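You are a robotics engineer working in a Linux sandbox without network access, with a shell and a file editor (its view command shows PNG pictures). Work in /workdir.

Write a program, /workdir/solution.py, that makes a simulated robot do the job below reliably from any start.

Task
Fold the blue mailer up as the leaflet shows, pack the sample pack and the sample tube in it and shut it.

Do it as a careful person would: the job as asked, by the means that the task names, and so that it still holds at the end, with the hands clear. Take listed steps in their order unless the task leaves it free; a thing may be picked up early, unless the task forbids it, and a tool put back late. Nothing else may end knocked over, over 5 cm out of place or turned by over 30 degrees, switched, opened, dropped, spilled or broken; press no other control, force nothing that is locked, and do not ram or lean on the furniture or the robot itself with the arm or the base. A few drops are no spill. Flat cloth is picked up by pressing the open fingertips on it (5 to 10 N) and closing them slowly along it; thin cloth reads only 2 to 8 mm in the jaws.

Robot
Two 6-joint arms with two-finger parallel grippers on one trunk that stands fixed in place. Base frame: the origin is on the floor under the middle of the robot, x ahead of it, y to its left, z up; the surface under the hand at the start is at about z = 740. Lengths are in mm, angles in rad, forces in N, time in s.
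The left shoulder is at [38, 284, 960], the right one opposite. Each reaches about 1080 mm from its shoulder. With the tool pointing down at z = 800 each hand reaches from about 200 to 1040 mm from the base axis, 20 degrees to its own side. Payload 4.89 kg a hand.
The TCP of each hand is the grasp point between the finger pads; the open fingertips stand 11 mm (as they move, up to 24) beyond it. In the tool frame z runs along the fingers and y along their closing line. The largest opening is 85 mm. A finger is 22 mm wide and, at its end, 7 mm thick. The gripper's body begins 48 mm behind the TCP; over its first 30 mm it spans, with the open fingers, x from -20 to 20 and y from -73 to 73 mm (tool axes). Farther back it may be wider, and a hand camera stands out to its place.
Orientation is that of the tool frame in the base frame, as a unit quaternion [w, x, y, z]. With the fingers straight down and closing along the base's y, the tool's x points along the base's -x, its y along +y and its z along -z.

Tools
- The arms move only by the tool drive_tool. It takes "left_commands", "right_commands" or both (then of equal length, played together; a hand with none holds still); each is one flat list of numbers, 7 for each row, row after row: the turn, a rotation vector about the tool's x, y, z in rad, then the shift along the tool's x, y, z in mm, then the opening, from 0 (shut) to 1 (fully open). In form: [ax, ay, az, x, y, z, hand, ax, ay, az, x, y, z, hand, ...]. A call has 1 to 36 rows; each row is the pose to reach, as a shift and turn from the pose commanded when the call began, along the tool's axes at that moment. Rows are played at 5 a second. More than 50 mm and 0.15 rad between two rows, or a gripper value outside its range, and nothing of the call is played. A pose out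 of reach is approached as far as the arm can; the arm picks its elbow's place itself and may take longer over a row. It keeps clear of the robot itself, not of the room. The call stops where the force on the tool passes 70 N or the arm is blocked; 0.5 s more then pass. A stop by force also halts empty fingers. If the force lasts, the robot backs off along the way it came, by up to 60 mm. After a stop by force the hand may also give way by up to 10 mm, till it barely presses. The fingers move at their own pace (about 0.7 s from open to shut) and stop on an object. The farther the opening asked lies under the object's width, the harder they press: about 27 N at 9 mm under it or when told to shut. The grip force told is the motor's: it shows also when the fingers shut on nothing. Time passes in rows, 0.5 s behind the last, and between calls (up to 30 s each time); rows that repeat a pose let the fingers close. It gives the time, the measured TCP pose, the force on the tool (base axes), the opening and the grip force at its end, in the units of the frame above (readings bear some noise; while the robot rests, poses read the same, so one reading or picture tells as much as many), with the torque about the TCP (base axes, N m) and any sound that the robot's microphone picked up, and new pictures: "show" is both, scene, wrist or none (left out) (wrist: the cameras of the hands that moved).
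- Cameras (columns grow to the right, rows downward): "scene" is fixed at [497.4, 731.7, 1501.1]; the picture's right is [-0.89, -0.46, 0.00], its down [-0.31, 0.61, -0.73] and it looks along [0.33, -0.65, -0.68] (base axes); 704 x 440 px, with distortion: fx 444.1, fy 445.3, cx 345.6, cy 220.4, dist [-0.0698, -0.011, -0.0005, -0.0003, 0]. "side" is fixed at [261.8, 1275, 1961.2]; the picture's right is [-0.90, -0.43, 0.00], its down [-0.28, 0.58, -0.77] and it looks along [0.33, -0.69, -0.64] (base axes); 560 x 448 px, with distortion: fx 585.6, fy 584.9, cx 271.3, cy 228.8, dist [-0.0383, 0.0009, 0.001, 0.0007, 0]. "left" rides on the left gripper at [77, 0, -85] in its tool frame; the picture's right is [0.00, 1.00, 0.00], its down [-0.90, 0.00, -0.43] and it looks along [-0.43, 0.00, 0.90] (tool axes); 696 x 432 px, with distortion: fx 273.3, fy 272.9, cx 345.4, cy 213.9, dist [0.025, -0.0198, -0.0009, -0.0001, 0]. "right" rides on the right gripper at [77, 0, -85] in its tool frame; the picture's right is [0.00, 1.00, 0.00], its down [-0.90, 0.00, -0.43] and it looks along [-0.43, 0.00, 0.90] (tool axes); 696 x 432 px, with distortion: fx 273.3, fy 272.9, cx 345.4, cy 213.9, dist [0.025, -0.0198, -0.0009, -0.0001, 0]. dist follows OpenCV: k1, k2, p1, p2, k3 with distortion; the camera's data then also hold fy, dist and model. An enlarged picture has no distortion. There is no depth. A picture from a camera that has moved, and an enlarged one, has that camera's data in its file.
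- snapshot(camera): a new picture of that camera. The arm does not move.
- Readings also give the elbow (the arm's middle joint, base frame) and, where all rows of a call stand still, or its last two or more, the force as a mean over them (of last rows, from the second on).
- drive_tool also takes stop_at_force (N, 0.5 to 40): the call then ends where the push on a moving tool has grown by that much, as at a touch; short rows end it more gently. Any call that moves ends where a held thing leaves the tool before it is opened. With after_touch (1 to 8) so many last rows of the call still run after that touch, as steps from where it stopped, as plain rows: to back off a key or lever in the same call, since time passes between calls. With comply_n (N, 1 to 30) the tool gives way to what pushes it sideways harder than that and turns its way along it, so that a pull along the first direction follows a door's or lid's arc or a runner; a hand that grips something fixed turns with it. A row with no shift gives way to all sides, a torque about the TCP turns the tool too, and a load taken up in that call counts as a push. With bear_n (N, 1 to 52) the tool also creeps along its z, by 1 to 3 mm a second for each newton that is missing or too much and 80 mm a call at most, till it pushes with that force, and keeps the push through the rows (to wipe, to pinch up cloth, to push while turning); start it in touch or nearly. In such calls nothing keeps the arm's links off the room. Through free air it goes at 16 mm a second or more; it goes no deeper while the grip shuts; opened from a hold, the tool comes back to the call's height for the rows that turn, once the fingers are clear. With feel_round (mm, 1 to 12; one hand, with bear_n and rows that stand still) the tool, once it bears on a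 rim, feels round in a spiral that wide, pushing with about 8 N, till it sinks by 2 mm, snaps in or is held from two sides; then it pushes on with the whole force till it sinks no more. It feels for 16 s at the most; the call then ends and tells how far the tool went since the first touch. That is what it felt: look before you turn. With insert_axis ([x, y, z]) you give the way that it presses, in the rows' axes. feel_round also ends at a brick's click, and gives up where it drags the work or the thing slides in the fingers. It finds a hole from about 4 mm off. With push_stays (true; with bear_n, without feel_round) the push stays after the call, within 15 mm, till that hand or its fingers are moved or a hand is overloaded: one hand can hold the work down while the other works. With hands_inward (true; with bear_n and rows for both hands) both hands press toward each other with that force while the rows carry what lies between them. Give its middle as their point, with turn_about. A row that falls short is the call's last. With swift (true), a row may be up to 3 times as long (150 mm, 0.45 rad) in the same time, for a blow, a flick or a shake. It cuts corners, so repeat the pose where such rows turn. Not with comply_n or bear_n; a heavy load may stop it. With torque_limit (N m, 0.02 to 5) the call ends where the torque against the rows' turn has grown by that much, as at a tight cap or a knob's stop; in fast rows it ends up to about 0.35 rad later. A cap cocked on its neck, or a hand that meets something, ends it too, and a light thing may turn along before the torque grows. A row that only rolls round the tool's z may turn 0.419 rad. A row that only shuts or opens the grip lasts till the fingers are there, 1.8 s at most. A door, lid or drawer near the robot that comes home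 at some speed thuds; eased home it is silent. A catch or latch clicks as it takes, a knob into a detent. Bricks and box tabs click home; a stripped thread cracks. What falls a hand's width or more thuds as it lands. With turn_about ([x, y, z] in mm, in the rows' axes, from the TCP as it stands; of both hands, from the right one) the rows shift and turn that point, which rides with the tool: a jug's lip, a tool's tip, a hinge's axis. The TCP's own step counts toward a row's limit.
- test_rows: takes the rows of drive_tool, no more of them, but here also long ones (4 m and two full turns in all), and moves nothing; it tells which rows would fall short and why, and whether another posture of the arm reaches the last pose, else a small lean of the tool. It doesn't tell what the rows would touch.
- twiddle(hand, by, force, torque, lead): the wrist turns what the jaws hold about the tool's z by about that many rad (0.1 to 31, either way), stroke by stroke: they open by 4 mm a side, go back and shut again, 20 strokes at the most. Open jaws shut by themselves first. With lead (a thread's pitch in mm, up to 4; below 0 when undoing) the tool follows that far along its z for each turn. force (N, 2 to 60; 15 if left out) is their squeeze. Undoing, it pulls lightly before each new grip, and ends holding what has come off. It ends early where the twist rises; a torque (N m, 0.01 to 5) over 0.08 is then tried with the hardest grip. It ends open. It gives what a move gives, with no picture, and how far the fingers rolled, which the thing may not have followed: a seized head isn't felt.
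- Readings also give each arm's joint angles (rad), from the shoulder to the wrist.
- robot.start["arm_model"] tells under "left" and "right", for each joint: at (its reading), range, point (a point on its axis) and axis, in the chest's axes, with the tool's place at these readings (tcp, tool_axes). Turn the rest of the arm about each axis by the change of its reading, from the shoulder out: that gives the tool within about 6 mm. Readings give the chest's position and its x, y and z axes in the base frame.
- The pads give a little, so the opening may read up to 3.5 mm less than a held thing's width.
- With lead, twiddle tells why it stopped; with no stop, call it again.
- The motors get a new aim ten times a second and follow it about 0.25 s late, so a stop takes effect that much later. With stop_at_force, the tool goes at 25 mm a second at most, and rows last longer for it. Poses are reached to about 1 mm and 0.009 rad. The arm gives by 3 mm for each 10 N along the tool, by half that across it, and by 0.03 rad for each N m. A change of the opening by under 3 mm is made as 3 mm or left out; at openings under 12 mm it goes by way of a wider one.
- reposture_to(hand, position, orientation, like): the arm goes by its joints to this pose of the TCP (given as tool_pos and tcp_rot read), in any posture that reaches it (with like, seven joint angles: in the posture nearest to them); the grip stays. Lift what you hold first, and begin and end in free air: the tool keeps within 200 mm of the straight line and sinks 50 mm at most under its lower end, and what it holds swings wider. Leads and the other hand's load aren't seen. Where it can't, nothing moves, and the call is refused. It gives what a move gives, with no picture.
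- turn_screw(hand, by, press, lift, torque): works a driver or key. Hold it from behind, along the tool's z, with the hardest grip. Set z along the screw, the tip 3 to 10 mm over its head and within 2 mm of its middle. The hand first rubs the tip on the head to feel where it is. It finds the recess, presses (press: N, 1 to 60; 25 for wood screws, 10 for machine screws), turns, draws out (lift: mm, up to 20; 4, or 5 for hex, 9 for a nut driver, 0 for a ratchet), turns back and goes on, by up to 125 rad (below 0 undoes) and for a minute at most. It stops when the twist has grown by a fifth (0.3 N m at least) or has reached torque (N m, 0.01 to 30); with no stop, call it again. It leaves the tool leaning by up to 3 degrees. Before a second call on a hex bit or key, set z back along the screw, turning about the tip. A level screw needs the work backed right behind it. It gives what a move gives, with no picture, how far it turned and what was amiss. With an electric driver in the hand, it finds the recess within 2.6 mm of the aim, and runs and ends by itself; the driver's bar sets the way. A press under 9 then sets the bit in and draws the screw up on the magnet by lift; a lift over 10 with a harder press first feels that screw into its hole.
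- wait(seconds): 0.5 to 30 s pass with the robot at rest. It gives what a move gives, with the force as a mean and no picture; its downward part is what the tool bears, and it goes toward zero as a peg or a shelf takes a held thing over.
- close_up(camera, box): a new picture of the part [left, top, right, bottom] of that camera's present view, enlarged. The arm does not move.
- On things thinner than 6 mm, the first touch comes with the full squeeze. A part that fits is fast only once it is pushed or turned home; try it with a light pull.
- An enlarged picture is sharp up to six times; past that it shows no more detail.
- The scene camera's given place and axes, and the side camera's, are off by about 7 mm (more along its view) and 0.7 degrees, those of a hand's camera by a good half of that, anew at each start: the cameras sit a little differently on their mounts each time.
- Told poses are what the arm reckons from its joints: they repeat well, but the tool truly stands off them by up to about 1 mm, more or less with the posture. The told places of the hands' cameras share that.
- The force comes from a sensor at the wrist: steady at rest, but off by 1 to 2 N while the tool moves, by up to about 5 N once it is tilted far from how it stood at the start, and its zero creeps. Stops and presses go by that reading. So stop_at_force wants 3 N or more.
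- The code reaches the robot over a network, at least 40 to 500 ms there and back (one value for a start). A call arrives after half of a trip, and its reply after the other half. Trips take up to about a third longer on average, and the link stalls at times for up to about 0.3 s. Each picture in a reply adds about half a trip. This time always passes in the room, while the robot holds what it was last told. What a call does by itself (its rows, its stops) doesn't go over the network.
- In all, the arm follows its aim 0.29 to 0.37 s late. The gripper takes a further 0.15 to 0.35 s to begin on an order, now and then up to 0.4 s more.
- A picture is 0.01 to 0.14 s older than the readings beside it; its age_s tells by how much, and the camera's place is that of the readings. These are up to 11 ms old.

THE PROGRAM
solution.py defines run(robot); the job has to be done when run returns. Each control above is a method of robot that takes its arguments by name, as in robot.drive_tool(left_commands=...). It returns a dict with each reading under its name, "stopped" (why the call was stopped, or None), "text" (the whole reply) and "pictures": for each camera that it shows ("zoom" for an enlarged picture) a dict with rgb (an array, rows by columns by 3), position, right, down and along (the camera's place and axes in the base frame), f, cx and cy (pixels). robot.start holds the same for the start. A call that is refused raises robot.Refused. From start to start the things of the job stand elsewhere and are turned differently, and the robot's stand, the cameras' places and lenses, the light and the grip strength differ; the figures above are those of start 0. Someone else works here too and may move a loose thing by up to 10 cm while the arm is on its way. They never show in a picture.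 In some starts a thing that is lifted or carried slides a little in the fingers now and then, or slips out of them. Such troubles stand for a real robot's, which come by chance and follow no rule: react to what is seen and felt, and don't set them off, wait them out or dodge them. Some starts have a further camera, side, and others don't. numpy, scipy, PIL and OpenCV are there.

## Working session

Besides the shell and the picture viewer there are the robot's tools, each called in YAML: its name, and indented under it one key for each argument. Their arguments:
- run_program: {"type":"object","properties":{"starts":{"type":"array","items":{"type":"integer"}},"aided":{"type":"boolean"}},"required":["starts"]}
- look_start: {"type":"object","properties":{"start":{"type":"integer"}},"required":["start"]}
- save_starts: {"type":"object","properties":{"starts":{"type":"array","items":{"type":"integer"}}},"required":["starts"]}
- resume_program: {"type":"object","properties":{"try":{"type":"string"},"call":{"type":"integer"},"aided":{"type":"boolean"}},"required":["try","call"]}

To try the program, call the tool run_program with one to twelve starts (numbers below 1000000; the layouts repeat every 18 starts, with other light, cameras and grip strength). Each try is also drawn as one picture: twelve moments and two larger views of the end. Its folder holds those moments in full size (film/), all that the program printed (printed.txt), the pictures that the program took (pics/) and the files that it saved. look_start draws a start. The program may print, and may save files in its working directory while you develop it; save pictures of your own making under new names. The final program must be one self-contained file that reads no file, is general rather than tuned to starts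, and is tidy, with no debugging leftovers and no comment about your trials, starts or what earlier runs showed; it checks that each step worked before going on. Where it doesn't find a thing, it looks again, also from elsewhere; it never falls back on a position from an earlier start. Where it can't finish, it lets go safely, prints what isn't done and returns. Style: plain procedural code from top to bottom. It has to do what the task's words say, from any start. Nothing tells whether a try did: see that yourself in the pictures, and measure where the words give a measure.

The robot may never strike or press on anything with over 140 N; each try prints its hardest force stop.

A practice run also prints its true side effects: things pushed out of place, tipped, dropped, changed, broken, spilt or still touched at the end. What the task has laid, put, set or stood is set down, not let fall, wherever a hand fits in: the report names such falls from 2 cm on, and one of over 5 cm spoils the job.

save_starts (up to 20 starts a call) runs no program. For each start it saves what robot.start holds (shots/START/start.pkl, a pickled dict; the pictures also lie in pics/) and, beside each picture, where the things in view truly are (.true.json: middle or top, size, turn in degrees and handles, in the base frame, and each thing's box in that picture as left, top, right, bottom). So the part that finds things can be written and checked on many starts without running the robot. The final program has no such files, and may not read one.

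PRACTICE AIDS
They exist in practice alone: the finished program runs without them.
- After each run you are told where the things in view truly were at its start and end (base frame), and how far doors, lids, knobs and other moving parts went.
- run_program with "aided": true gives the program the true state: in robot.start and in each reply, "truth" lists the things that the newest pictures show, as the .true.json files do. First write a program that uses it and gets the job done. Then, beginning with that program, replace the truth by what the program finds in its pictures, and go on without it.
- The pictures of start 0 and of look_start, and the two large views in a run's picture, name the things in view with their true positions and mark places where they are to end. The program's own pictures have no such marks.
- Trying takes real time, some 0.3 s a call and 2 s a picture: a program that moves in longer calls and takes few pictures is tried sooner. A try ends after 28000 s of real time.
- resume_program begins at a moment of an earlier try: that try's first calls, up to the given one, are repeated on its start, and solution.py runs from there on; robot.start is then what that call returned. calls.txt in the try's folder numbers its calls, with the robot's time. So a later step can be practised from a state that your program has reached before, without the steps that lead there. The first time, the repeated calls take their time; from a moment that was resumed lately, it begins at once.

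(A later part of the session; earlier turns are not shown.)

View /workdir/pics/fin.png

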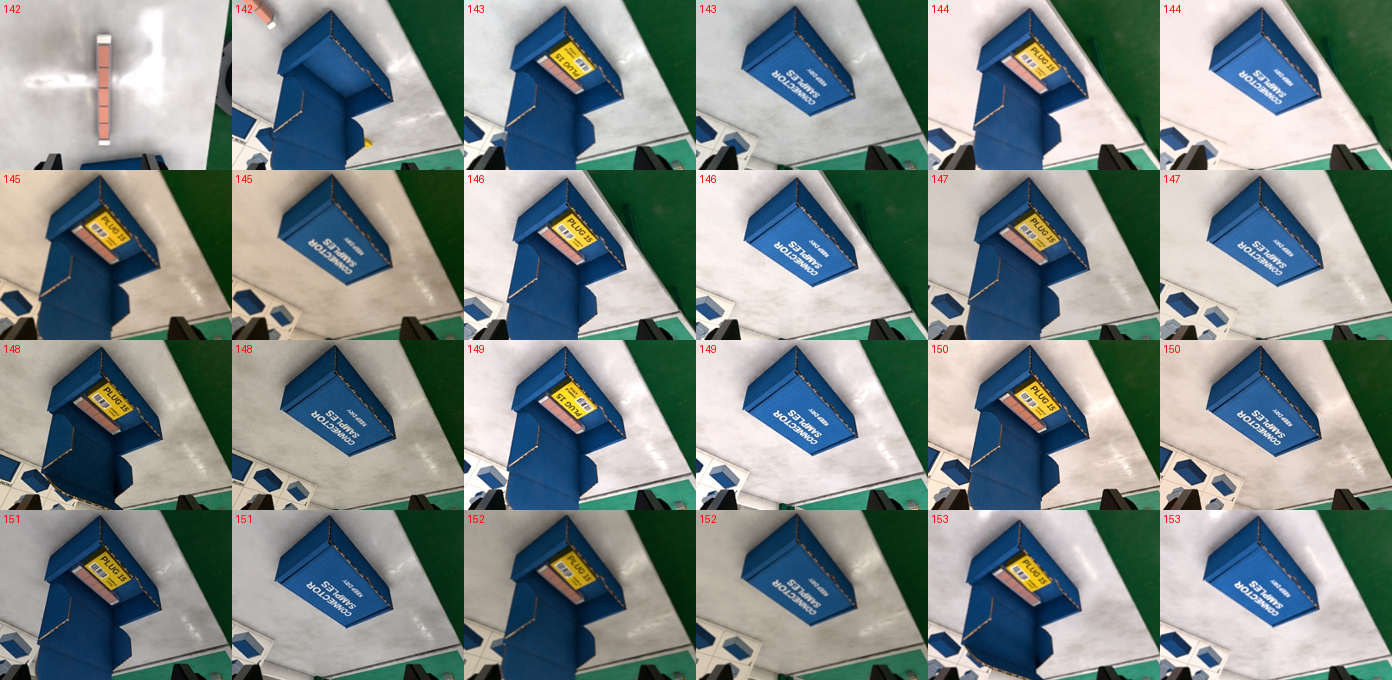

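```bash
cd /workdir && cmp solution.py final_044.py && grep -cE "DEV|truth|open\(|pickle" solution.py
```

```text
0
```

run_program:
  starts: [154,155,156,157,158,159,160,161,162,163,164,165]

```text
start 154: the program ran to its end; ended at 643 s after 217 calls; force stops 0; side effects: none; picture: runs/045_start154/film.png
truly, at the start (base frame, mm): blue mailer middle [721.0, 0.0, 741.0], turned -73.0 degrees; sample pack middle [896.0, 341.0, 749.0], turned -80.0 degrees; blue mailer inside top [725.0, 1.0, 743.0], turned -73.0 degrees; sample tube middle [814.0, -311.0, 748.0], turned 15.0 degrees; blue mailer left inner wall middle [661.0, 195.0, 741.0], turned to 0.0 degrees (shut 90.0, open 0.0); blue mailer right front ear middle [672.0, -149.0, 741.0], turned to -0.0 degrees (shut 90.0, open 0.0); blue mailer left wall top middle [671.0, 162.0, 741.0], turned to 0.0 degrees (shut 90.0, open 0.0); blue mailer left outer wall middle [681.0, 129.0, 741.0], turned to 0.0 degrees (shut 90.0, open 0.0); blue mailer left front ear middle [596.0, 94.0, 741.0], turned to -0.0 degrees (shut 90.0, open 0.0); blue mailer left back ear middle [771.0, 149.0, 741.0], turned to 0.0 degrees (shut 90.0, open 0.0); blue mailer right inner wall middle [782.0, -195.0, 741.0], turned to 0.0 degrees (shut 90.0, open 0.0); blue mailer front wall middle [633.0, -28.0, 741.0], turned to 0.0 degrees (shut 90.0, open 0.0); blue mailer right wall top middle [772.0, -162.0, 741.0], turned to 0.0 degrees (shut 90.0, open 0.0); blue mailer right outer wall middle [761.0, -129.0, 741.0], turned to 0.0 degrees (shut 90.0, open 0.0)
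truly, at the end (base frame, mm): blue mailer middle [722.0, 0.0, 741.0], turned -90.0 degrees; sample pack middle [709.0, -16.0, 752.0], turned -90.0 degrees; blue mailer inside top [726.0, 0.0, 743.0], turned -90.0 degrees; sample tube middle [757.0, 5.0, 751.0], turned 90.0 degrees; blue mailer right wall top middle [722.0, -101.0, 805.0], turned to 89.8 degrees (shut 90.0, open 0.0); blue mailer left wall top middle [722.0, 100.0, 804.0], turned to 91.2 degrees (shut 90.0, open 0.0); blue mailer right front ear middle [687.0, -100.0, 772.0], turned to 89.5 degrees (shut 90.0, open 0.0); blue mailer left front ear middle [688.0, 100.0, 772.0], turned to 89.6 degrees (shut 90.0, open 0.0); blue mailer right lid wing middle [722.0, -88.0, 779.0], turned to 99.8 degrees (shut 90.0, open 0.0); blue mailer left lid wing middle [722.0, 89.0, 779.0], turned to 97.7 degrees (shut 90.0, open 0.0); blue mailer right outer wall middle [722.0, -104.0, 773.0], turned to 89.6 degrees (shut 90.0, open 0.0); blue mailer right inner wall middle [722.0, -97.0, 774.0], turned to 89.5 degrees (shut 90.0, open 0.0); blue mailer left outer wall middle [722.0, 103.0, 773.0], turned to 89.6 degrees (shut 90.0, open 0.0); blue mailer left inner wall middle [722.0, 96.0, 773.0], turned to 88.2 degrees (shut 90.0, open 0.0); blue mailer lid middle [722.0, 0.0, 802.0], turned to 91.1 degrees (shut 90.0, open 0.0); blue mailer right back ear middle [755.0, -100.0, 771.0], turned to 89.6 degrees (shut 90.0, open 0.0)
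truly, parts that move: blue mailer left inner wall turns from 90 (shut) to 0 (open) degrees: 0 at the start, -0.7 to 109.2 on the way, 88.2 at the end; blue mailer right front ear turns from 90 (shut) to 0 (open) degrees: -0 at the start, -21.8 to 160.6 on the way, 89.5 at the end; blue mailer left wall top turns from 90 (shut) to 0 (open) degrees: 0 at the start, 0 to 98.9 on the way, 91.2 at the end; blue mailer left outer wall turns from 90 (shut) to 0 (open) degrees: 0 at the start, 0 to 90.4 on the way, 89.6 at the end; blue mailer left front ear turns from 90 (shut) to 0 (open) degrees: -0 at the start, -21.8 to 161.1 on the way, 89.6 at the end; blue mailer left back ear turns from 90 (shut) to 0 (open) degrees: 0 at the start, -24.6 to 156.3 on the way, 89.6 at the end; blue mailer right inner wall turns from 90 (shut) to 0 (open) degrees: 0 at the start, -0.6 to 99.4 on the way, 89.5 at the end; blue mailer front wall turns from 90 (shut) to 0 (open) degrees: 0 at the start, 0 to 144.3 on the way, 89.3 at the end
The mailer is folded, packed and shut.

start 155: the program ran to its end; ended at 617 s after 215 calls; force stops 0; side effects: none; picture: runs/045_start155/film.png
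truly, at the start (base frame, mm): blue mailer middle [717.0, -78.0, 741.0], turned -83.0 degrees; sample pack middle [826.0, 311.0, 749.0], turned 167.0 degrees; blue mailer inside top [721.0, -78.0, 743.0], turned -83.0 degrees; sample tube middle [782.0, -349.0, 748.0], turned -178.0 degrees; blue mailer left inner wall middle [693.0, 125.0, 741.0], turned to 0.0 degrees (shut 90.0, open 0.0); blue mailer right front ear middle [641.0, -215.0, 741.0], turned to -0.0 degrees (shut 90.0, open 0.0); blue mailer left wall top middle [697.0, 91.0, 741.0], turned to 0.0 degrees (shut 90.0, open 0.0); blue mailer front wall middle [625.0, -89.0, 741.0], turned to 0.0 degrees (shut 90.0, open 0.0); blue mailer left outer wall middle [701.0, 56.0, 741.0], turned to 0.0 degrees (shut 90.0, open 0.0); blue mailer right outer wall middle [733.0, -212.0, 741.0], turned to 0.0 degrees (shut 90.0, open 0.0); blue mailer left front ear middle [611.0, 38.0, 741.0], turned to -0.0 degrees (shut 90.0, open 0.0); blue mailer right wall top middle [737.0, -247.0, 741.0], turned to 0.0 degrees (shut 90.0, open 0.0); blue mailer right inner wall middle [741.0, -281.0, 741.0], turned to 0.0 degrees (shut 90.0, open 0.0); blue mailer left back ear middle [793.0, 59.0, 741.0], turned to 0.0 degrees (shut 90.0, open 0.0); blue mailer right back ear middle [823.0, -194.0, 741.0], turned to 0.0 degrees (shut 90.0, open 0.0); blue mailer left lid wing middle [888.0, 58.0, 741.0], turned to 0.0 degrees (shut 90.0, open 0.0)
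truly, at the end (base frame, mm): blue mailer middle [724.0, -1.0, 741.0], turned -89.0 degrees; blue mailer inside top [728.0, -1.0, 743.0], turned -89.0 degrees; sample tube middle [757.0, 5.0, 751.0], turned -89.0 degrees; blue mailer left wall top middle [722.0, 100.0, 804.0], turned to 91.7 degrees (shut 90.0, open 0.0); blue mailer right wall top middle [725.0, -101.0, 805.0], turned to 89.6 degrees (shut 90.0, open 0.0); blue mailer right front ear middle [691.0, -101.0, 772.0], turned to 89.5 degrees (shut 90.0, open 0.0); blue mailer left front ear middle [687.0, 99.0, 772.0], turned to 89.5 degrees (shut 90.0, open 0.0); blue mailer left lid wing middle [722.0, 88.0, 779.0], turned to 99.5 degrees (shut 90.0, open 0.0); blue mailer right lid wing middle [725.0, -90.0, 779.0], turned to 97.4 degrees (shut 90.0, open 0.0); blue mailer left outer wall middle [722.0, 103.0, 773.0], turned to 89.6 degrees (shut 90.0, open 0.0); blue mailer right outer wall middle [725.0, -104.0, 773.0], turned to 89.6 degrees (shut 90.0, open 0.0); blue mailer right inner wall middle [725.0, -97.0, 774.0], turned to 89.8 degrees (shut 90.0, open 0.0); blue mailer left inner wall middle [722.0, 96.0, 773.0], turned to 87.7 degrees (shut 90.0, open 0.0); blue mailer lid middle [724.0, -1.0, 802.0], turned to 91.1 degrees (shut 90.0, open 0.0); blue mailer left back ear middle [755.0, 100.0, 771.0], turned to 89.6 degrees (shut 90.0, open 0.0); blue mailer right back ear middle [759.0, -100.0, 771.0], turned to 89.6 degrees (shut 90.0, open 0.0)
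truly, parts that move: blue mailer left inner wall turns from 90 (shut) to 0 (open) degrees: 0 at the start, -0.7 to 108.1 on the way, 87.7 at the end; blue mailer right front ear turns from 90 (shut) to 0 (open) degrees: -0 at the start, -24.5 to 159.9 on the way, 89.5 at the end; blue mailer left wall top turns from 90 (shut) to 0 (open) degrees: 0 at the start, 0 to 98.6 on the way, 91.7 at the end; blue mailer front wall turns from 90 (shut) to 0 (open) degrees: 0 at the start, 0 to 145.2 on the way, 89.3 at the end; blue mailer left outer wall turns from 90 (shut) to 0 (open) degrees: 0 at the start, 0 to 90.5 on the way, 89.6 at the end; blue mailer right outer wall turns from 90 (shut) to 0 (open) degrees: 0 at the start, 0 to 90.2 on the way, 89.6 at the end; blue mailer left front ear turns from 90 (shut) to 0 (open) degrees: -0 at the start, -24.5 to 159.6 on the way, 89.5 at the end; blue mailer right wall top turns from 90 (shut) to 0 (open) degrees: 0 at the start, 0 to 98.4 on the way, 89.6 at the end
The mailer is folded, packed and shut.

start 156: the program ran to its end; ended at 679 s after 227 calls; force stops 0; side effects: none; picture: runs/045_start156/film.png
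truly, at the start (base frame, mm): blue mailer middle [758.0, -5.0, 741.0], turned -115.0 degrees; sample pack middle [780.0, 306.0, 749.0], turned 178.0 degrees; blue mailer inside top [762.0, -7.0, 743.0], turned -115.0 degrees; sample tube middle [969.0, -342.0, 748.0], turned 23.0 degrees; blue mailer left front ear middle [729.0, 149.0, 741.0], turned to -0.0 degrees (shut 90.0, open 0.0); blue mailer front wall middle [674.0, 34.0, 741.0], turned to 0.0 degrees (shut 90.0, open 0.0); blue mailer left outer wall middle [815.0, 117.0, 741.0], turned to 0.0 degrees (shut 90.0, open 0.0); blue mailer left wall top middle [830.0, 149.0, 741.0], turned to 0.0 degrees (shut 90.0, open 0.0); blue mailer left inner wall middle [844.0, 180.0, 741.0], turned to 0.0 degrees (shut 90.0, open 0.0); blue mailer right front ear middle [621.0, -82.0, 741.0], turned to -0.0 degrees (shut 90.0, open 0.0)
truly, at the end (base frame, mm): blue mailer middle [722.0, 0.0, 741.0], turned -89.0 degrees; sample pack middle [708.0, -15.0, 752.0], turned 90.0 degrees; blue mailer inside top [726.0, 0.0, 743.0], turned -89.0 degrees; sample tube middle [757.0, 7.0, 751.0], turned 90.0 degrees; blue mailer right wall top middle [724.0, -100.0, 805.0], turned to 89.6 degrees (shut 90.0, open 0.0); blue mailer left wall top middle [721.0, 100.0, 804.0], turned to 91.5 degrees (shut 90.0, open 0.0); blue mailer right front ear middle [689.0, -100.0, 772.0], turned to 89.5 degrees (shut 90.0, open 0.0); blue mailer left front ear middle [686.0, 100.0, 772.0], turned to 89.5 degrees (shut 90.0, open 0.0); blue mailer right lid wing middle [724.0, -88.0, 779.0], turned to 98.6 degrees (shut 90.0, open 0.0); blue mailer left lid wing middle [721.0, 89.0, 779.0], turned to 98.9 degrees (shut 90.0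, open 0.0); blue mailer right outer wall middle [724.0, -103.0, 773.0], turned to 89.6 degrees (shut 90.0, open 0.0); blue mailer left outer wall middle [721.0, 104.0, 773.0], turned to 89.6 degrees (shut 90.0, open 0.0); blue mailer right inner wall middle [724.0, -96.0, 774.0], turned to 89.8 degrees (shut 90.0, open 0.0); blue mailer left inner wall middle [721.0, 97.0, 773.0], turned to 87.8 degrees (shut 90.0, open 0.0); blue mailer lid middle [722.0, 0.0, 802.0], turned to 91.1 degrees (shut 90.0, open 0.0); blue mailer left back ear middle [754.0, 101.0, 771.0], turned to 89.6 degrees (shut 90.0, open 0.0)
truly, parts that move: blue mailer left front ear turns from 90 (shut) to 0 (open) degrees: -0 at the start, -20.1 to 157.7 on the way, 89.5 at the end; blue mailer front wall turns from 90 (shut) to 0 (open) degrees: 0 at the start, 0 to 143.6 on the way, 89.3 at the end; blue mailer left outer wall turns from 90 (shut) to 0 (open) degrees: 0 at the start, 0 to 90.5 on the way, 89.6 at the end; blue mailer left wall top turns from 90 (shut) to 0 (open) degrees: 0 at the start, 0 to 98 on the way, 91.5 at the end; blue mailer left inner wall turns from 90 (shut) to 0 (open) degrees: 0 at the start, -1 to 108.7 on the way, 87.8 at the end; blue mailer right front ear turns from 90 (shut) to 0 (open) degrees: -0 at the start, -20.1 to 159.7 on the way, 89.5 at the end; blue mailer right inner wall turns from 90 (shut) to 0 (open) degrees: 0 at the start, -0.8 to 99 on the way, 89.8 at the end; blue mailer right wall top turns from 90 (shut) to 0 (open) degrees: 0 at the start, -0.4 to 99.3 on the way, 89.6 at the end
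The mailer is folded, packed and shut.

start 157: the program ran to its end; ended at 653 s after 225 calls; force stops 0; side effects: none; picture: runs/045_start157/film.png
truly, at the start (base frame, mm): blue mailer middle [762.0, 68.0, 741.0], turned -54.0 degrees; sample pack middle [739.0, 453.0, 749.0], turned 16.0 degrees; blue mailer inside top [766.0, 70.0, 743.0], turned -54.0 degrees; sample tube middle [777.0, -278.0, 748.0], turned -114.0 degrees; blue mailer left inner wall middle [641.0, 232.0, 741.0], turned to 0.0 degrees (shut 90.0, open 0.0); blue mailer left wall top middle [662.0, 204.0, 741.0], turned to 0.0 degrees (shut 90.0, open 0.0); blue mailer left front ear middle [613.0, 116.0, 741.0], turned to -0.0 degrees (shut 90.0, open 0.0); blue mailer left outer wall middle [682.0, 176.0, 741.0], turned to 0.0 degrees (shut 90.0, open 0.0); blue mailer left back ear middle [761.0, 225.0, 741.0], turned to 0.0 degrees (shut 90.0, open 0.0); blue mailer front wall middle [688.0, 13.0, 741.0], turned to 0.0 degrees (shut 90.0, open 0.0); blue mailer left lid wing middle [843.0, 270.0, 741.0], turned to 0.0 degrees (shut 90.0, open 0.0); blue mailer right front ear middle [764.0, -89.0, 741.0], turned to -0.0 degrees (shut 90.0, open 0.0); blue mailer back wall middle [837.0, 123.0, 741.0], turned to -0.0 degrees (shut 90.0, open 0.0)
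truly, at the end (base frame, mm): blue mailer middle [721.0, -1.0, 741.0], turned -90.0 degrees; sample pack middle [708.0, -15.0, 752.0], turned -90.0 degrees; blue mailer inside top [725.0, -1.0, 743.0], turned -90.0 degrees; sample tube middle [756.0, -1.0, 751.0], turned -90.0 degrees; blue mailer right wall top middle [721.0, -101.0, 805.0], turned to 89.0 degrees (shut 90.0, open 0.0); blue mailer left wall top middle [721.0, 99.0, 805.0], turned to 87.0 degrees (shut 90.0, open 0.0); blue mailer right front ear middle [686.0, -101.0, 772.0], turned to 89.5 degrees (shut 90.0, open 0.0); blue mailer left front ear middle [687.0, 99.0, 772.0], turned to 89.5 degrees (shut 90.0, open 0.0); blue mailer right lid wing middle [721.0, -90.0, 779.0], turned to 98.6 degrees (shut 90.0, open 0.0); blue mailer left lid wing middle [721.0, 87.0, 779.0], turned to 98.3 degrees (shut 90.0, open 0.0); blue mailer right outer wall middle [721.0, -105.0, 773.0], turned to 89.6 degrees (shut 90.0, open 0.0); blue mailer right inner wall middle [721.0, -98.0, 774.0], turned to 90.3 degrees (shut 90.0, open 0.0); blue mailer left outer wall middle [721.0, 102.0, 773.0], turned to 89.6 degrees (shut 90.0, open 0.0); blue mailer left inner wall middle [721.0, 95.0, 774.0], turned to 92.3 degrees (shut 90.0, open 0.0); blue mailer lid middle [721.0, -1.0, 802.0], turned to 91.0 degrees (shut 90.0, open 0.0); blue mailer right back ear middle [754.0, -101.0, 771.0], turned to 89.6 degrees (shut 90.0, open 0.0)
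truly, parts that move: blue mailer left inner wall turns from 90 (shut) to 0 (open) degrees: 0 at the start, -0.8 to 109.7 on the way, 92.3 at the end; blue mailer left wall top turns from 90 (shut) to 0 (open) degrees: 0 at the start, 0 to 97.9 on the way, 87 at the end; blue mailer left front ear turns from 90 (shut) to 0 (open) degrees: -0 at the start, -22.3 to 160.1 on the way, 89.5 at the end; blue mailer left outer wall turns from 90 (shut) to 0 (open) degrees: 0 at the start, 0 to 90.5 on the way, 89.6 at the end; blue mailer left back ear turns from 90 (shut) to 0 (open) degrees: 0 at the start, -22.6 to 157.8 on the way, 89.6 at the end; blue mailer front wall turns from 90 (shut) to 0 (open) degrees: 0 at the start, 0 to 144.4 on the way, 89.2 at the end; blue mailer left lid wing turns from 90 (shut) to 0 (open) degrees: 0 at the start, 0 to 169.8 on the way, 98.3 at the end; blue mailer right front ear turns from 90 (shut) to 0 (open) degrees: -0 at the start, -22.3 to 161.3 on the way, 89.5 at the end
The mailer is folded, packed and shut.

start 158: the program ran to its end; ended at 694 s after 267 calls; force stops 0; side effects: none; picture: runs/045_start158/film.png
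truly, at the start (base frame, mm): blue mailer middle [769.0, 3.0, 741.0], turned -131.0 degrees; sample pack middle [897.0, 361.0, 749.0], turned 41.0 degrees; blue mailer inside top [772.0, 1.0, 743.0], turned -131.0 degrees; sample tube middle [747.0, -311.0, 748.0], turned 110.0 degrees; blue mailer right inner wall middle [636.0, -152.0, 741.0], turned to 0.0 degrees (shut 90.0, open 0.0); blue mailer right back ear middle [755.0, -153.0, 741.0], turned to 0.0 degrees (shut 90.0, open 0.0); blue mailer right wall top middle [658.0, -126.0, 741.0], turned to 0.0 degrees (shut 90.0, open 0.0); blue mailer right outer wall middle [681.0, -99.0, 741.0], turned to 0.0 degrees (shut 90.0, open 0.0); blue mailer right lid wing middle [834.0, -205.0, 741.0], turned to 0.0 degrees (shut 90.0, open 0.0); blue mailer right front ear middle [616.0, -34.0, 741.0], turned to -0.0 degrees (shut 90.0, open 0.0); blue mailer back wall middle [839.0, -57.0, 741.0], turned to -0.0 degrees (shut 90.0, open 0.0); blue mailer lid middle [909.0, -117.0, 741.0], turned to -0.0 degrees (shut 90.0, open 0.0); blue mailer tuck flap middle [975.0, -174.0, 741.0], turned to -0.0 degrees (shut 90.0, open 0.0); blue mailer front wall middle [698.0, 63.0, 741.0], turned to 0.0 degrees (shut 90.0, open 0.0)
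truly, at the end (base frame, mm): blue mailer middle [720.0, 0.0, 741.0], turned -89.0 degrees; sample pack middle [707.0, -14.0, 752.0], turned -88.0 degrees; blue mailer inside top [724.0, 0.0, 743.0], turned -89.0 degrees; sample tube middle [755.0, 6.0, 751.0], turned 91.0 degrees; blue mailer left wall top middle [718.0, 100.0, 804.0], turned to 93.8 degrees (shut 90.0, open 0.0); blue mailer right wall top middle [722.0, -100.0, 805.0], turned to 87.7 degrees (shut 90.0, open 0.0); blue mailer left front ear middle [684.0, 99.0, 772.0], turned to 89.5 degrees (shut 90.0, open 0.0); blue mailer right front ear middle [687.0, -101.0, 772.0], turned to 89.5 degrees (shut 90.0, open 0.0); blue mailer left lid wing middle [719.0, 89.0, 779.0], turned to 97.5 degrees (shut 90.0, open 0.0); blue mailer right lid wing middle [722.0, -89.0, 779.0], turned to 97.8 degrees (shut 90.0, open 0.0); blue mailer left outer wall middle [718.0, 103.0, 773.0], turned to 89.6 degrees (shut 90.0, open 0.0); blue mailer left inner wall middle [718.0, 96.0, 773.0], turned to 85.5 degrees (shut 90.0, open 0.0); blue mailer right outer wall middle [722.0, -104.0, 773.0], turned to 89.6 degrees (shut 90.0, open 0.0); blue mailer right inner wall middle [722.0, -97.0, 774.0], turned to 91.6 degrees (shut 90.0, open 0.0); blue mailer lid middle [720.0, 0.0, 802.0], turned to 91.0 degrees (shut 90.0, open 0.0); blue mailer left back ear middle [752.0, 101.0, 771.0], turned to 89.6 degrees (shut 90.0, open 0.0)
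truly, parts that move: blue mailer right inner wall turns from 90 (shut) to 0 (open) degrees: 0 at the start, -0.5 to 107.8 on the way, 91.6 at the end; blue mailer right back ear turns from 90 (shut) to 0 (open) degrees: 0 at the start, -9.8 to 156.8 on the way, 89.5 at the end; blue mailer right wall top turns from 90 (shut) to 0 (open) degrees: 0 at the start, 0 to 98.4 on the way, 87.7 at the end; blue mailer right outer wall turns from 90 (shut) to 0 (open) degrees: 0 at the start, 0 to 90.4 on the way, 89.6 at the end; blue mailer right lid wing turns from 90 (shut) to 0 (open) degrees: 0 at the start, 0 to 170.2 on the way, 97.8 at the end; blue mailer right front ear turns from 90 (shut) to 0 (open) degrees: -0 at the start, -24.1 to 162 on the way, 89.5 at the end; blue mailer back wall turns from 90 (shut) to 0 (open) degrees: -0 at the start, -0 to 144.5 on the way, 91.2 at the end; blue mailer lid turns from 90 (shut) to 0 (open) degrees: -0 at the start, -9.7 to 91 on the way, 91 at the end
pack the tube: the sample tube slipped out of the fingers
pack the tube: the sample tube slipped out of the fingers
pack the pack: the sample pack slipped out of the fingers
The mailer is folded, packed and shut.

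start 159: the program ran to its end; ended at 625 s after 228 calls; force stops 0; side effects: none; picture: runs/045_start159/film.png
truly, at the start (base frame, mm): blue mailer middle [710.0, 154.0, 741.0], turned -101.0 degrees; sample pack middle [914.0, 525.0, 749.0], turned 30.0 degrees; blue mailer inside top [714.0, 154.0, 743.0], turned -101.0 degrees; sample tube middle [782.0, -155.0, 748.0], turned 119.0 degrees; blue mailer right inner wall middle [671.0, -46.0, 741.0], turned to 0.0 degrees (shut 90.0, open 0.0); blue mailer right wall top middle [677.0, -12.0, 741.0], turned to 0.0 degrees (shut 90.0, open 0.0); blue mailer right outer wall middle [684.0, 22.0, 741.0], turned to 0.0 degrees (shut 90.0, open 0.0); blue mailer right front ear middle [596.0, 47.0, 741.0], turned to -0.0 degrees (shut 90.0, open 0.0); blue mailer right back ear middle [775.0, 12.0, 741.0], turned to 0.0 degrees (shut 90.0, open 0.0); blue mailer left front ear middle [645.0, 297.0, 741.0], turned to -0.0 degrees (shut 90.0, open 0.0); blue mailer right lid wing middle [870.0, 5.0, 741.0], turned to 0.0 degrees (shut 90.0, open 0.0); blue mailer left inner wall middle [750.0, 355.0, 741.0], turned to 0.0 degrees (shut 90.0, open 0.0); blue mailer left wall top middle [743.0, 321.0, 741.0], turned to 0.0 degrees (shut 90.0, open 0.0); blue mailer front wall middle [619.0, 172.0, 741.0], turned to 0.0 degrees (shut 90.0, open 0.0); blue mailer left outer wall middle [736.0, 287.0, 741.0], turned to 0.0 degrees (shut 90.0, open 0.0); blue mailer back wall middle [802.0, 136.0, 741.0], turned to -0.0 degrees (shut 90.0, open 0.0)
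truly, at the end (base frame, mm): blue mailer middle [720.0, 1.0, 741.0], turned -90.0 degrees; sample pack middle [708.0, -14.0, 752.0], turned -90.0 degrees; blue mailer inside top [724.0, 1.0, 743.0], turned -90.0 degrees; sample tube middle [756.0, 8.0, 751.0], turned 90.0 degrees; blue mailer right wall top middle [720.0, -99.0, 805.0], turned to 86.1 degrees (shut 90.0, open 0.0); blue mailer left wall top middle [720.0, 101.0, 804.0], turned to 91.1 degrees (shut 90.0, open 0.0); blue mailer left front ear middle [686.0, 101.0, 772.0], turned to 89.5 degrees (shut 90.0, open 0.0); blue mailer right lid wing middle [721.0, -88.0, 779.0], turned to 97.2 degrees (shut 90.0, open 0.0); blue mailer left lid wing middle [721.0, 89.0, 779.0], turned to 98.7 degrees (shut 90.0, open 0.0); blue mailer right outer wall middle [720.0, -103.0, 773.0], turned to 89.6 degrees (shut 90.0, open 0.0); blue mailer right inner wall middle [720.0, -96.0, 774.0], turned to 93.3 degrees (shut 90.0, open 0.0); blue mailer left outer wall middle [720.0, 104.0, 773.0], turned to 89.6 degrees (shut 90.0, open 0.0); blue mailer left inner wall middle [720.0, 97.0, 773.0], turned to 88.3 degrees (shut 90.0, open 0.0); blue mailer lid middle [721.0, 1.0, 802.0], turned to 91.0 degrees (shut 90.0, open 0.0); blue mailer right back ear middle [754.0, -99.0, 771.0], turned to 89.6 degrees (shut 90.0, open 0.0); blue mailer left back ear middle [754.0, 101.0, 771.0], turned to 89.6 degrees (shut 90.0, open 0.0)
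truly, parts that move: blue mailer right inner wall turns from 90 (shut) to 0 (open) degrees: 0 at the start, -1.6 to 108.1 on the way, 93.3 at the end; blue mailer right wall top turns from 90 (shut) to 0 (open) degrees: 0 at the start, 0 to 98.4 on the way, 86.1 at the end; blue mailer right outer wall turns from 90 (shut) to 0 (open) degrees: 0 at the start, 0 to 90.3 on the way, 89.6 at the end; blue mailer right front ear turns from 90 (shut) to 0 (open) degrees: -0 at the start, -20.1 to 160.6 on the way, 89.5 at the end; blue mailer right back ear turns from 90 (shut) to 0 (open) degrees: 0 at the start, -10.6 to 155.6 on the way, 89.6 at the end; blue mailer left front ear turns from 90 (shut) to 0 (open) degrees: -0 at the start, -20.1 to 159 on the way, 89.5 at the end; blue mailer right lid wing turns from 90 (shut) to 0 (open) degrees: 0 at the start, 0 to 168.9 on the way, 97.2 at the end; blue mailer left inner wall turns from 90 (shut) to 0 (open) degrees: 0 at the start, -0.7 to 109.4 on the way, 88.3 at the end
The mailer is folded, packed and shut.

start 160: the program ran to its end; ended at 603 s after 217 calls; force stops 0; side effects: none; picture: runs/045_start160/film.png
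truly, at the start (base frame, mm): blue mailer middle [704.0, 94.0, 741.0], turned -87.0 degrees; sample pack middle [906.0, 374.0, 749.0], turned 177.0 degrees; blue mailer inside top [708.0, 94.0, 743.0], turned -87.0 degrees; sample tube middle [719.0, -324.0, 748.0], turned -150.0 degrees; blue mailer right inner wall middle [716.0, -110.0, 741.0], turned to 0.0 degrees (shut 90.0, open 0.0); blue mailer right wall top middle [714.0, -76.0, 741.0], turned to 0.0 degrees (shut 90.0, open 0.0); blue mailer right outer wall middle [712.0, -41.0, 741.0], turned to 0.0 degrees (shut 90.0, open 0.0); blue mailer right front ear middle [620.0, -39.0, 741.0], turned to -0.0 degrees (shut 90.0, open 0.0); blue mailer right back ear middle [803.0, -28.0, 741.0], turned to 0.0 degrees (shut 90.0, open 0.0); blue mailer left front ear middle [605.0, 215.0, 741.0], turned to -0.0 degrees (shut 90.0, open 0.0); blue mailer left inner wall middle [691.0, 298.0, 741.0], turned to 0.0 degrees (shut 90.0, open 0.0); blue mailer left wall top middle [694.0, 263.0, 741.0], turned to 0.0 degrees (shut 90.0, open 0.0); blue mailer left outer wall middle [696.0, 229.0, 741.0], turned to 0.0 degrees (shut 90.0, open 0.0); blue mailer right lid wing middle [896.0, -10.0, 741.0], turned to 0.0 degrees (shut 90.0, open 0.0); blue mailer front wall middle [611.0, 88.0, 741.0], turned to 0.0 degrees (shut 90.0, open 0.0); blue mailer left back ear middle [788.0, 227.0, 741.0], turned to 0.0 degrees (shut 90.0, open 0.0)
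truly, at the end (base frame, mm): blue mailer middle [720.0, -3.0, 741.0], turned -92.0 degrees; sample pack middle [707.0, -18.0, 752.0], turned 87.0 degrees; blue mailer inside top [724.0, -3.0, 743.0], turned -92.0 degrees; sample tube middle [756.0, 1.0, 751.0], turned -93.0 degrees; blue mailer right wall top middle [716.0, -103.0, 805.0], turned to 88.2 degrees (shut 90.0, open 0.0); blue mailer left wall top middle [724.0, 97.0, 804.0], turned to 90.7 degrees (shut 90.0, open 0.0); blue mailer right front ear middle [682.0, -102.0, 772.0], turned to 89.5 degrees (shut 90.0, open 0.0); blue mailer left front ear middle [689.0, 98.0, 772.0], turned to 89.6 degrees (shut 90.0, open 0.0); blue mailer right lid wing middle [717.0, -92.0, 779.0], turned to 98.8 degrees (shut 90.0, open 0.0); blue mailer right outer wall middle [716.0, -107.0, 773.0], turned to 89.6 degrees (shut 90.0, open 0.0); blue mailer right inner wall middle [716.0, -99.0, 774.0], turned to 91.1 degrees (shut 90.0, open 0.0); blue mailer left lid wing middle [723.0, 86.0, 779.0], turned to 97.5 degrees (shut 90.0, open 0.0); blue mailer left outer wall middle [724.0, 100.0, 773.0], turned to 89.6 degrees (shut 90.0, open 0.0); blue mailer left inner wall middle [723.0, 93.0, 773.0], turned to 88.6 degrees (shut 90.0, open 0.0); blue mailer lid middle [720.0, -3.0, 802.0], turned to 91.1 degrees (shut 90.0, open 0.0); blue mailer right back ear middle [750.0, -104.0, 771.0], turned to 89.6 degrees (shut 90.0, open 0.0)
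truly, parts that move: blue mailer right inner wall turns from 90 (shut) to 0 (open) degrees: 0 at the start, -0.9 to 108.4 on the way, 91.1 at the end; blue mailer right wall top turns from 90 (shut) to 0 (open) degrees: 0 at the start, 0 to 98.8 on the way, 88.2 at the end; blue mailer right outer wall turns from 90 (shut) to 0 (open) degrees: 0 at the start, 0 to 90 on the way, 89.6 at the end; blue mailer right front ear turns from 90 (shut) to 0 (open) degrees: -0 at the start, -24 to 160.9 on the way, 89.5 at the end; blue mailer right back ear turns from 90 (shut) to 0 (open) degrees: 0 at the start, -11.1 to 158 on the way, 89.6 at the end; blue mailer left front ear turns from 90 (shut) to 0 (open) degrees: -0 at the start, -24 to 160.4 on the way, 89.6 at the end; blue mailer left inner wall turns from 90 (shut) to 0 (open) degrees: 0 at the start, -0.4 to 108.5 on the way, 88.6 at the end; blue mailer left wall top turns from 90 (shut) to 0 (open) degrees: 0 at the start, 0 to 98.9 on the way, 90.7 at the end
The mailer is folded, packed and shut.

start 161: the program ran to its end; ended at 670 s after 225 calls; force stops 0; side effects: none; picture: runs/045_start161/film.png
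truly, at the start (base frame, mm): blue mailer middle [713.0, -33.0, 741.0], turned -95.0 degrees; sample pack middle [739.0, 266.0, 749.0], turned -25.0 degrees; blue mailer inside top [717.0, -33.0, 743.0], turned -95.0 degrees; sample tube middle [945.0, -298.0, 748.0], turned -164.0 degrees; blue mailer right inner wall middle [695.0, -236.0, 741.0], turned to 0.0 degrees (shut 90.0, open 0.0); blue mailer right wall top middle [698.0, -202.0, 741.0], turned to 0.0 degrees (shut 90.0, open 0.0); blue mailer left inner wall middle [732.0, 171.0, 741.0], turned to 0.0 degrees (shut 90.0, open 0.0); blue mailer left wall top middle [729.0, 137.0, 741.0], turned to 0.0 degrees (shut 90.0, open 0.0); blue mailer right outer wall middle [701.0, -167.0, 741.0], turned to 0.0 degrees (shut 90.0, open 0.0); blue mailer left front ear middle [633.0, 103.0, 741.0], turned to -0.0 degrees (shut 90.0, open 0.0); blue mailer right back ear middle [793.0, -168.0, 741.0], turned to 0.0 degrees (shut 90.0, open 0.0); blue mailer left outer wall middle [725.0, 102.0, 741.0], turned to 0.0 degrees (shut 90.0, open 0.0); blue mailer right front ear middle [610.0, -151.0, 741.0], turned to -0.0 degrees (shut 90.0, open 0.0); blue mailer left back ear middle [816.0, 86.0, 741.0], turned to 0.0 degrees (shut 90.0, open 0.0); blue mailer right lid wing middle [887.0, -164.0, 741.0], turned to 0.0 degrees (shut 90.0, open 0.0); blue mailer front wall middle [621.0, -24.0, 741.0], turned to 0.0 degrees (shut 90.0, open 0.0)
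truly, at the end (base frame, mm): blue mailer middle [721.0, 0.0, 741.0], turned -89.0 degrees; sample pack middle [709.0, -15.0, 752.0], turned -89.0 degrees; blue mailer inside top [725.0, 0.0, 743.0], turned -89.0 degrees; sample tube middle [757.0, 4.0, 751.0], turned -89.0 degrees; blue mailer left wall top middle [719.0, 100.0, 804.0], turned to 93.1 degrees (shut 90.0, open 0.0); blue mailer right wall top middle [723.0, -100.0, 805.0], turned to 89.2 degrees (shut 90.0, open 0.0); blue mailer left front ear middle [685.0, 99.0, 772.0], turned to 89.5 degrees (shut 90.0, open 0.0); blue mailer right front ear middle [689.0, -101.0, 772.0], turned to 89.5 degrees (shut 90.0, open 0.0); blue mailer left lid wing middle [720.0, 88.0, 779.0], turned to 99.8 degrees (shut 90.0, open 0.0); blue mailer right lid wing middle [723.0, -88.0, 779.0], turned to 99.6 degrees (shut 90.0, open 0.0); blue mailer left outer wall middle [719.0, 103.0, 773.0], turned to 89.6 degrees (shut 90.0, open 0.0); blue mailer right outer wall middle [723.0, -104.0, 773.0], turned to 89.6 degrees (shut 90.0, open 0.0); blue mailer left inner wall middle [719.0, 96.0, 773.0], turned to 86.3 degrees (shut 90.0, open 0.0); blue mailer right inner wall middle [723.0, -97.0, 774.0], turned to 90.1 degrees (shut 90.0, open 0.0); blue mailer lid middle [722.0, 0.0, 802.0], turned to 91.1 degrees (shut 90.0, open 0.0); blue mailer left back ear middle [753.0, 101.0, 771.0], turned to 89.6 degrees (shut 90.0, open 0.0)
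truly, parts that move: blue mailer right inner wall turns from 90 (shut) to 0 (open) degrees: 0 at the start, -0.5 to 98.9 on the way, 90.1 at the end; blue mailer right wall top turns from 90 (shut) to 0 (open) degrees: 0 at the start, 0 to 98.3 on the way, 89.2 at the end; blue mailer left inner wall turns from 90 (shut) to 0 (open) degrees: 0 at the start, -0.6 to 99.7 on the way, 86.3 at the end; blue mailer left wall top turns from 90 (shut) to 0 (open) degrees: 0 at the start, 0 to 98.1 on the way, 93.1 at the end; blue mailer right outer wall turns from 90 (shut) to 0 (open) degrees: 0 at the start, 0 to 90 on the way, 89.6 at the end; blue mailer left front ear turns from 90 (shut) to 0 (open) degrees: -0 at the start, -19.2 to 158.8 on the way, 89.5 at the end; blue mailer right back ear turns from 90 (shut) to 0 (open) degrees: 0 at the start, -11.7 to 158.7 on the way, 89.5 at the end; blue mailer left outer wall turns from 90 (shut) to 0 (open) degrees: 0 at the start, 0 to 90.5 on the way, 89.6 at the end
The mailer is folded, packed and shut.

start 162: the program ran to its end; ended at 729 s after 225 calls; force stops 0; side effects: none; picture: runs/045_start162/film.png
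truly, at the start (base frame, mm): blue mailer middle [823.0, 76.0, 741.0], turned 140.0 degrees; sample pack middle [708.0, 411.0, 749.0], turned 123.0 degrees; blue mailer inside top [820.0, 73.0, 743.0], turned 140.0 degrees; sample tube middle [944.0, -314.0, 748.0], turned 65.0 degrees; blue mailer right inner wall middle [667.0, 208.0, 741.0], turned to 0.0 degrees (shut 90.0, open 0.0); blue mailer right wall top middle [693.0, 186.0, 741.0], turned to 0.0 degrees (shut 90.0, open 0.0); blue mailer tuck flap middle [647.0, -131.0, 741.0], turned to -0.0 degrees (shut 90.0, open 0.0); blue mailer right outer wall middle [720.0, 164.0, 741.0], turned to 0.0 degrees (shut 90.0, open 0.0); blue mailer left lid wing middle [791.0, -140.0, 741.0], turned to 0.0 degrees (shut 90.0, open 0.0); blue mailer right back ear middle [666.0, 89.0, 741.0], turned to 0.0 degrees (shut 90.0, open 0.0); blue mailer lid middle [704.0, -64.0, 741.0], turned to -0.0 degrees (shut 90.0, open 0.0); blue mailer right front ear middle [785.0, 229.0, 741.0], turned to -0.0 degrees (shut 90.0, open 0.0); blue mailer right lid wing middle [615.0, 10.0, 741.0], turned to 0.0 degrees (shut 90.0, open 0.0); blue mailer back wall middle [763.0, 5.0, 741.0], turned to -0.0 degrees (shut 90.0, open 0.0); blue mailer left back ear middle [861.0, -76.0, 741.0], turned to 0.0 degrees (shut 90.0, open 0.0)
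truly, at the end (base frame, mm): blue mailer middle [720.0, 0.0, 741.0], turned -90.0 degrees; sample pack middle [708.0, -15.0, 752.0], turned 90.0 degrees; sample tube middle [754.0, 7.0, 751.0], turned 90.0 degrees; blue mailer right wall top middle [721.0, -100.0, 805.0], turned to 90.1 degrees (shut 90.0, open 0.0); blue mailer left wall top middle [719.0, 100.0, 804.0], turned to 91.5 degrees (shut 90.0, open 0.0); blue mailer right front ear middle [686.0, -101.0, 772.0], turned to 89.5 degrees (shut 90.0, open 0.0); blue mailer left front ear middle [685.0, 100.0, 772.0], turned to 89.5 degrees (shut 90.0, open 0.0); blue mailer right lid wing middle [721.0, -88.0, 779.0], turned to 99.8 degrees (shut 90.0, open 0.0); blue mailer left lid wing middle [720.0, 88.0, 779.0], turned to 100.2 degrees (shut 90.0, open 0.0); blue mailer right outer wall middle [721.0, -104.0, 773.0], turned to 89.6 degrees (shut 90.0, open 0.0); blue mailer left outer wall middle [719.0, 103.0, 773.0], turned to 89.6 degrees (shut 90.0, open 0.0); blue mailer right inner wall middle [721.0, -97.0, 773.0], turned to 89.2 degrees (shut 90.0, open 0.0); blue mailer left inner wall middle [719.0, 96.0, 773.0], turned to 87.9 degrees (shut 90.0, open 0.0); blue mailer lid middle [720.0, 0.0, 802.0], turned to 91.1 degrees (shut 90.0, open 0.0); blue mailer left back ear middle [753.0, 100.0, 771.0], turned to 89.6 degrees (shut 90.0, open 0.0); blue mailer front wall middle [658.0, -1.0, 773.0], turned to 89.3 degrees (shut 90.0, open 0.0)
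truly, parts that move: blue mailer right inner wall turns from 90 (shut) to 0 (open) degrees: 0 at the start, -0.6 to 109.6 on the way, 89.2 at the end; blue mailer right wall top turns from 90 (shut) to 0 (open) degrees: 0 at the start, 0 to 98.4 on the way, 90.1 at the end; blue mailer tuck flap turns from 90 (shut) to 0 (open) degrees: -0 at the start, -0 to 113.8 on the way, 88.5 at the end; blue mailer right outer wall turns from 90 (shut) to 0 (open) degrees: 0 at the start, -0.2 to 90 on the way, 89.6 at the end; blue mailer left lid wing turns from 90 (shut) to 0 (open) degrees: 0 at the start, 0 to 172 on the way, 100.2 at the end; blue mailer right back ear turns from 90 (shut) to 0 (open) degrees: 0 at the start, -9 to 157.3 on the way, 89.6 at the end; blue mailer lid turns from 90 (shut) to 0 (open) degrees: -0 at the start, -8.5 to 91.1 on the way, 91.1 at the end; blue mailer right front ear turns from 90 (shut) to 0 (open) degrees: -0 at the start, -23.7 to 160.9 on the way, 89.5 at the end
The mailer is folded, packed and shut.

start 163: the program ran to its end; ended at 695 s after 219 calls; force stops 0; side effects: none; picture: runs/045_start163/film.png
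truly, at the start (base frame, mm): blue mailer middle [729.0, 58.0, 741.0], turned -114.0 degrees; sample pack middle [698.0, 376.0, 749.0], turned 166.0 degrees; blue mailer inside top [733.0, 57.0, 743.0], turned -114.0 degrees; sample tube middle [756.0, -350.0, 748.0], turned -64.0 degrees; blue mailer right inner wall middle [646.0, -128.0, 741.0], turned to 0.0 degrees (shut 90.0, open 0.0); blue mailer right wall top middle [660.0, -97.0, 741.0], turned to 0.0 degrees (shut 90.0, open 0.0); blue mailer right outer wall middle [674.0, -65.0, 741.0], turned to 0.0 degrees (shut 90.0, open 0.0); blue mailer left front ear middle [697.0, 212.0, 741.0], turned to -0.0 degrees (shut 90.0, open 0.0); blue mailer right front ear middle [593.0, -21.0, 741.0], turned to -0.0 degrees (shut 90.0, open 0.0); blue mailer left inner wall middle [812.0, 245.0, 741.0], turned to 0.0 degrees (shut 90.0, open 0.0); blue mailer right back ear middle [761.0, -95.0, 741.0], turned to 0.0 degrees (shut 90.0, open 0.0); blue mailer left wall top middle [798.0, 213.0, 741.0], turned to 0.0 degrees (shut 90.0, open 0.0); blue mailer left outer wall middle [784.0, 182.0, 741.0], turned to 0.0 degrees (shut 90.0, open 0.0); blue mailer right lid wing middle [852.0, -122.0, 741.0], turned to 0.0 degrees (shut 90.0, open 0.0); blue mailer front wall middle [644.0, 96.0, 741.0], turned to 0.0 degrees (shut 90.0, open 0.0); blue mailer left back ear middle [864.0, 137.0, 741.0], turned to 0.0 degrees (shut 90.0, open 0.0)
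truly, at the end (base frame, mm): blue mailer middle [722.0, -1.0, 741.0], turned -89.0 degrees; sample pack middle [709.0, -16.0, 752.0], turned 91.0 degrees; blue mailer inside top [726.0, -1.0, 743.0], turned -89.0 degrees; sample tube middle [756.0, 4.0, 751.0], turned -89.0 degrees; blue mailer left wall top middle [721.0, 100.0, 804.0], turned to 92.7 degrees (shut 90.0, open 0.0); blue mailer right wall top middle [724.0, -101.0, 805.0], turned to 88.2 degrees (shut 90.0, open 0.0); blue mailer left front ear middle [686.0, 99.0, 772.0], turned to 89.6 degrees (shut 90.0, open 0.0); blue mailer right front ear middle [689.0, -101.0, 772.0], turned to 89.5 degrees (shut 90.0, open 0.0); blue mailer left lid wing middle [721.0, 87.0, 779.0], turned to 100.0 degrees (shut 90.0, open 0.0); blue mailer right lid wing middle [724.0, -89.0, 779.0], turned to 98.0 degrees (shut 90.0, open 0.0); blue mailer left outer wall middle [721.0, 103.0, 773.0], turned to 89.6 degrees (shut 90.0, open 0.0); blue mailer left inner wall middle [721.0, 96.0, 773.0], turned to 86.7 degrees (shut 90.0, open 0.0); blue mailer right outer wall middle [724.0, -104.0, 773.0], turned to 89.6 degrees (shut 90.0, open 0.0); blue mailer right inner wall middle [724.0, -97.0, 774.0], turned to 91.1 degrees (shut 90.0, open 0.0); blue mailer lid middle [723.0, -1.0, 802.0], turned to 91.1 degrees (shut 90.0, open 0.0); blue mailer left back ear middle [754.0, 100.0, 771.0], turned to 89.6 degrees (shut 90.0, open 0.0)
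truly, parts that move: blue mailer right inner wall turns from 90 (shut) to 0 (open) degrees: 0 at the start, -0.6 to 109.4 on the way, 91.1 at the end; blue mailer right wall top turns from 90 (shut) to 0 (open) degrees: 0 at the start, 0 to 98.4 on the way, 88.2 at the end; blue mailer right outer wall turns from 90 (shut) to 0 (open) degrees: 0 at the start, 0 to 90.2 on the way, 89.6 at the end; blue mailer left front ear turns from 90 (shut) to 0 (open) degrees: -0 at the start, -21.2 to 159.6 on the way, 89.6 at the end; blue mailer right front ear turns from 90 (shut) to 0 (open) degrees: -0 at the start, -21.2 to 160 on the way, 89.5 at the end; blue mailer left inner wall turns from 90 (shut) to 0 (open) degrees: 0 at the start, -0.6 to 108.9 on the way, 86.7 at the end; blue mailer right back ear turns from 90 (shut) to 0 (open) degrees: 0 at the start, -10.9 to 158.4 on the way, 89.5 at the end; blue mailer left wall top turns from 90 (shut) to 0 (open) degrees: 0 at the start, 0 to 98.9 on the way, 92.7 at the end
The mailer is folded, packed and shut.

start 164: the program ran to its end; ended at 588 s after 219 calls; force stops 0; side effects: none; picture: runs/045_start164/film.png
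truly, at the start (base frame, mm): blue mailer middle [760.0, 2.0, 741.0], turned -63.0 degrees; sample pack middle [717.0, 403.0, 749.0], turned 158.0 degrees; blue mailer inside top [764.0, 4.0, 743.0], turned -63.0 degrees; sample tube middle [766.0, -338.0, 748.0], turned -49.0 degrees; blue mailer right front ear middle [736.0, -153.0, 741.0], turned to -0.0 degrees (shut 90.0, open 0.0); blue mailer left inner wall middle [669.0, 185.0, 741.0], turned to 0.0 degrees (shut 90.0, open 0.0); blue mailer left wall top middle [684.0, 154.0, 741.0], turned to 0.0 degrees (shut 90.0, open 0.0); blue mailer left outer wall middle [700.0, 123.0, 741.0], turned to 0.0 degrees (shut 90.0, open 0.0); blue mailer front wall middle [678.0, -39.0, 741.0], turned to 0.0 degrees (shut 90.0, open 0.0); blue mailer left front ear middle [621.0, 75.0, 741.0], turned to -0.0 degrees (shut 90.0, open 0.0); blue mailer left back ear middle [785.0, 157.0, 741.0], turned to 0.0 degrees (shut 90.0, open 0.0); blue mailer right outer wall middle [821.0, -118.0, 741.0], turned to 0.0 degrees (shut 90.0, open 0.0); blue mailer right wall top middle [837.0, -149.0, 741.0], turned to 0.0 degrees (shut 90.0, open 0.0); blue mailer right inner wall middle [852.0, -180.0, 741.0], turned to 0.0 degrees (shut 90.0, open 0.0); blue mailer left lid wing middle [874.0, 189.0, 741.0], turned to 0.0 degrees (shut 90.0, open 0.0); blue mailer back wall middle [844.0, 44.0, 741.0], turned to -0.0 degrees (shut 90.0, open 0.0)
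truly, at the end (base frame, mm): blue mailer middle [725.0, -1.0, 741.0], turned -89.0 degrees; sample pack middle [711.0, -16.0, 752.0], turned 92.0 degrees; blue mailer inside top [729.0, -1.0, 743.0], turned -89.0 degrees; sample tube middle [757.0, 6.0, 751.0], turned -88.0 degrees; blue mailer left wall top middle [723.0, 99.0, 805.0], turned to 89.1 degrees (shut 90.0, open 0.0); blue mailer right wall top middle [726.0, -101.0, 805.0], turned to 88.1 degrees (shut 90.0, open 0.0); blue mailer left front ear middle [689.0, 99.0, 772.0], turned to 89.5 degrees (shut 90.0, open 0.0); blue mailer right front ear middle [692.0, -102.0, 772.0], turned to 89.5 degrees (shut 90.0, open 0.0); blue mailer left lid wing middle [724.0, 88.0, 779.0], turned to 97.6 degrees (shut 90.0, open 0.0); blue mailer right lid wing middle [726.0, -90.0, 779.0], turned to 96.8 degrees (shut 90.0, open 0.0); blue mailer left outer wall middle [723.0, 103.0, 773.0], turned to 89.6 degrees (shut 90.0, open 0.0); blue mailer left inner wall middle [723.0, 95.0, 774.0], turned to 90.2 degrees (shut 90.0, open 0.0); blue mailer right outer wall middle [726.0, -104.0, 773.0], turned to 89.6 degrees (shut 90.0, open 0.0); blue mailer right inner wall middle [726.0, -97.0, 774.0], turned to 91.2 degrees (shut 90.0, open 0.0); blue mailer lid middle [725.0, -1.0, 802.0], turned to 90.9 degrees (shut 90.0, open 0.0); blue mailer left back ear middle [757.0, 100.0, 771.0], turned to 89.6 degrees (shut 90.0, open 0.0)
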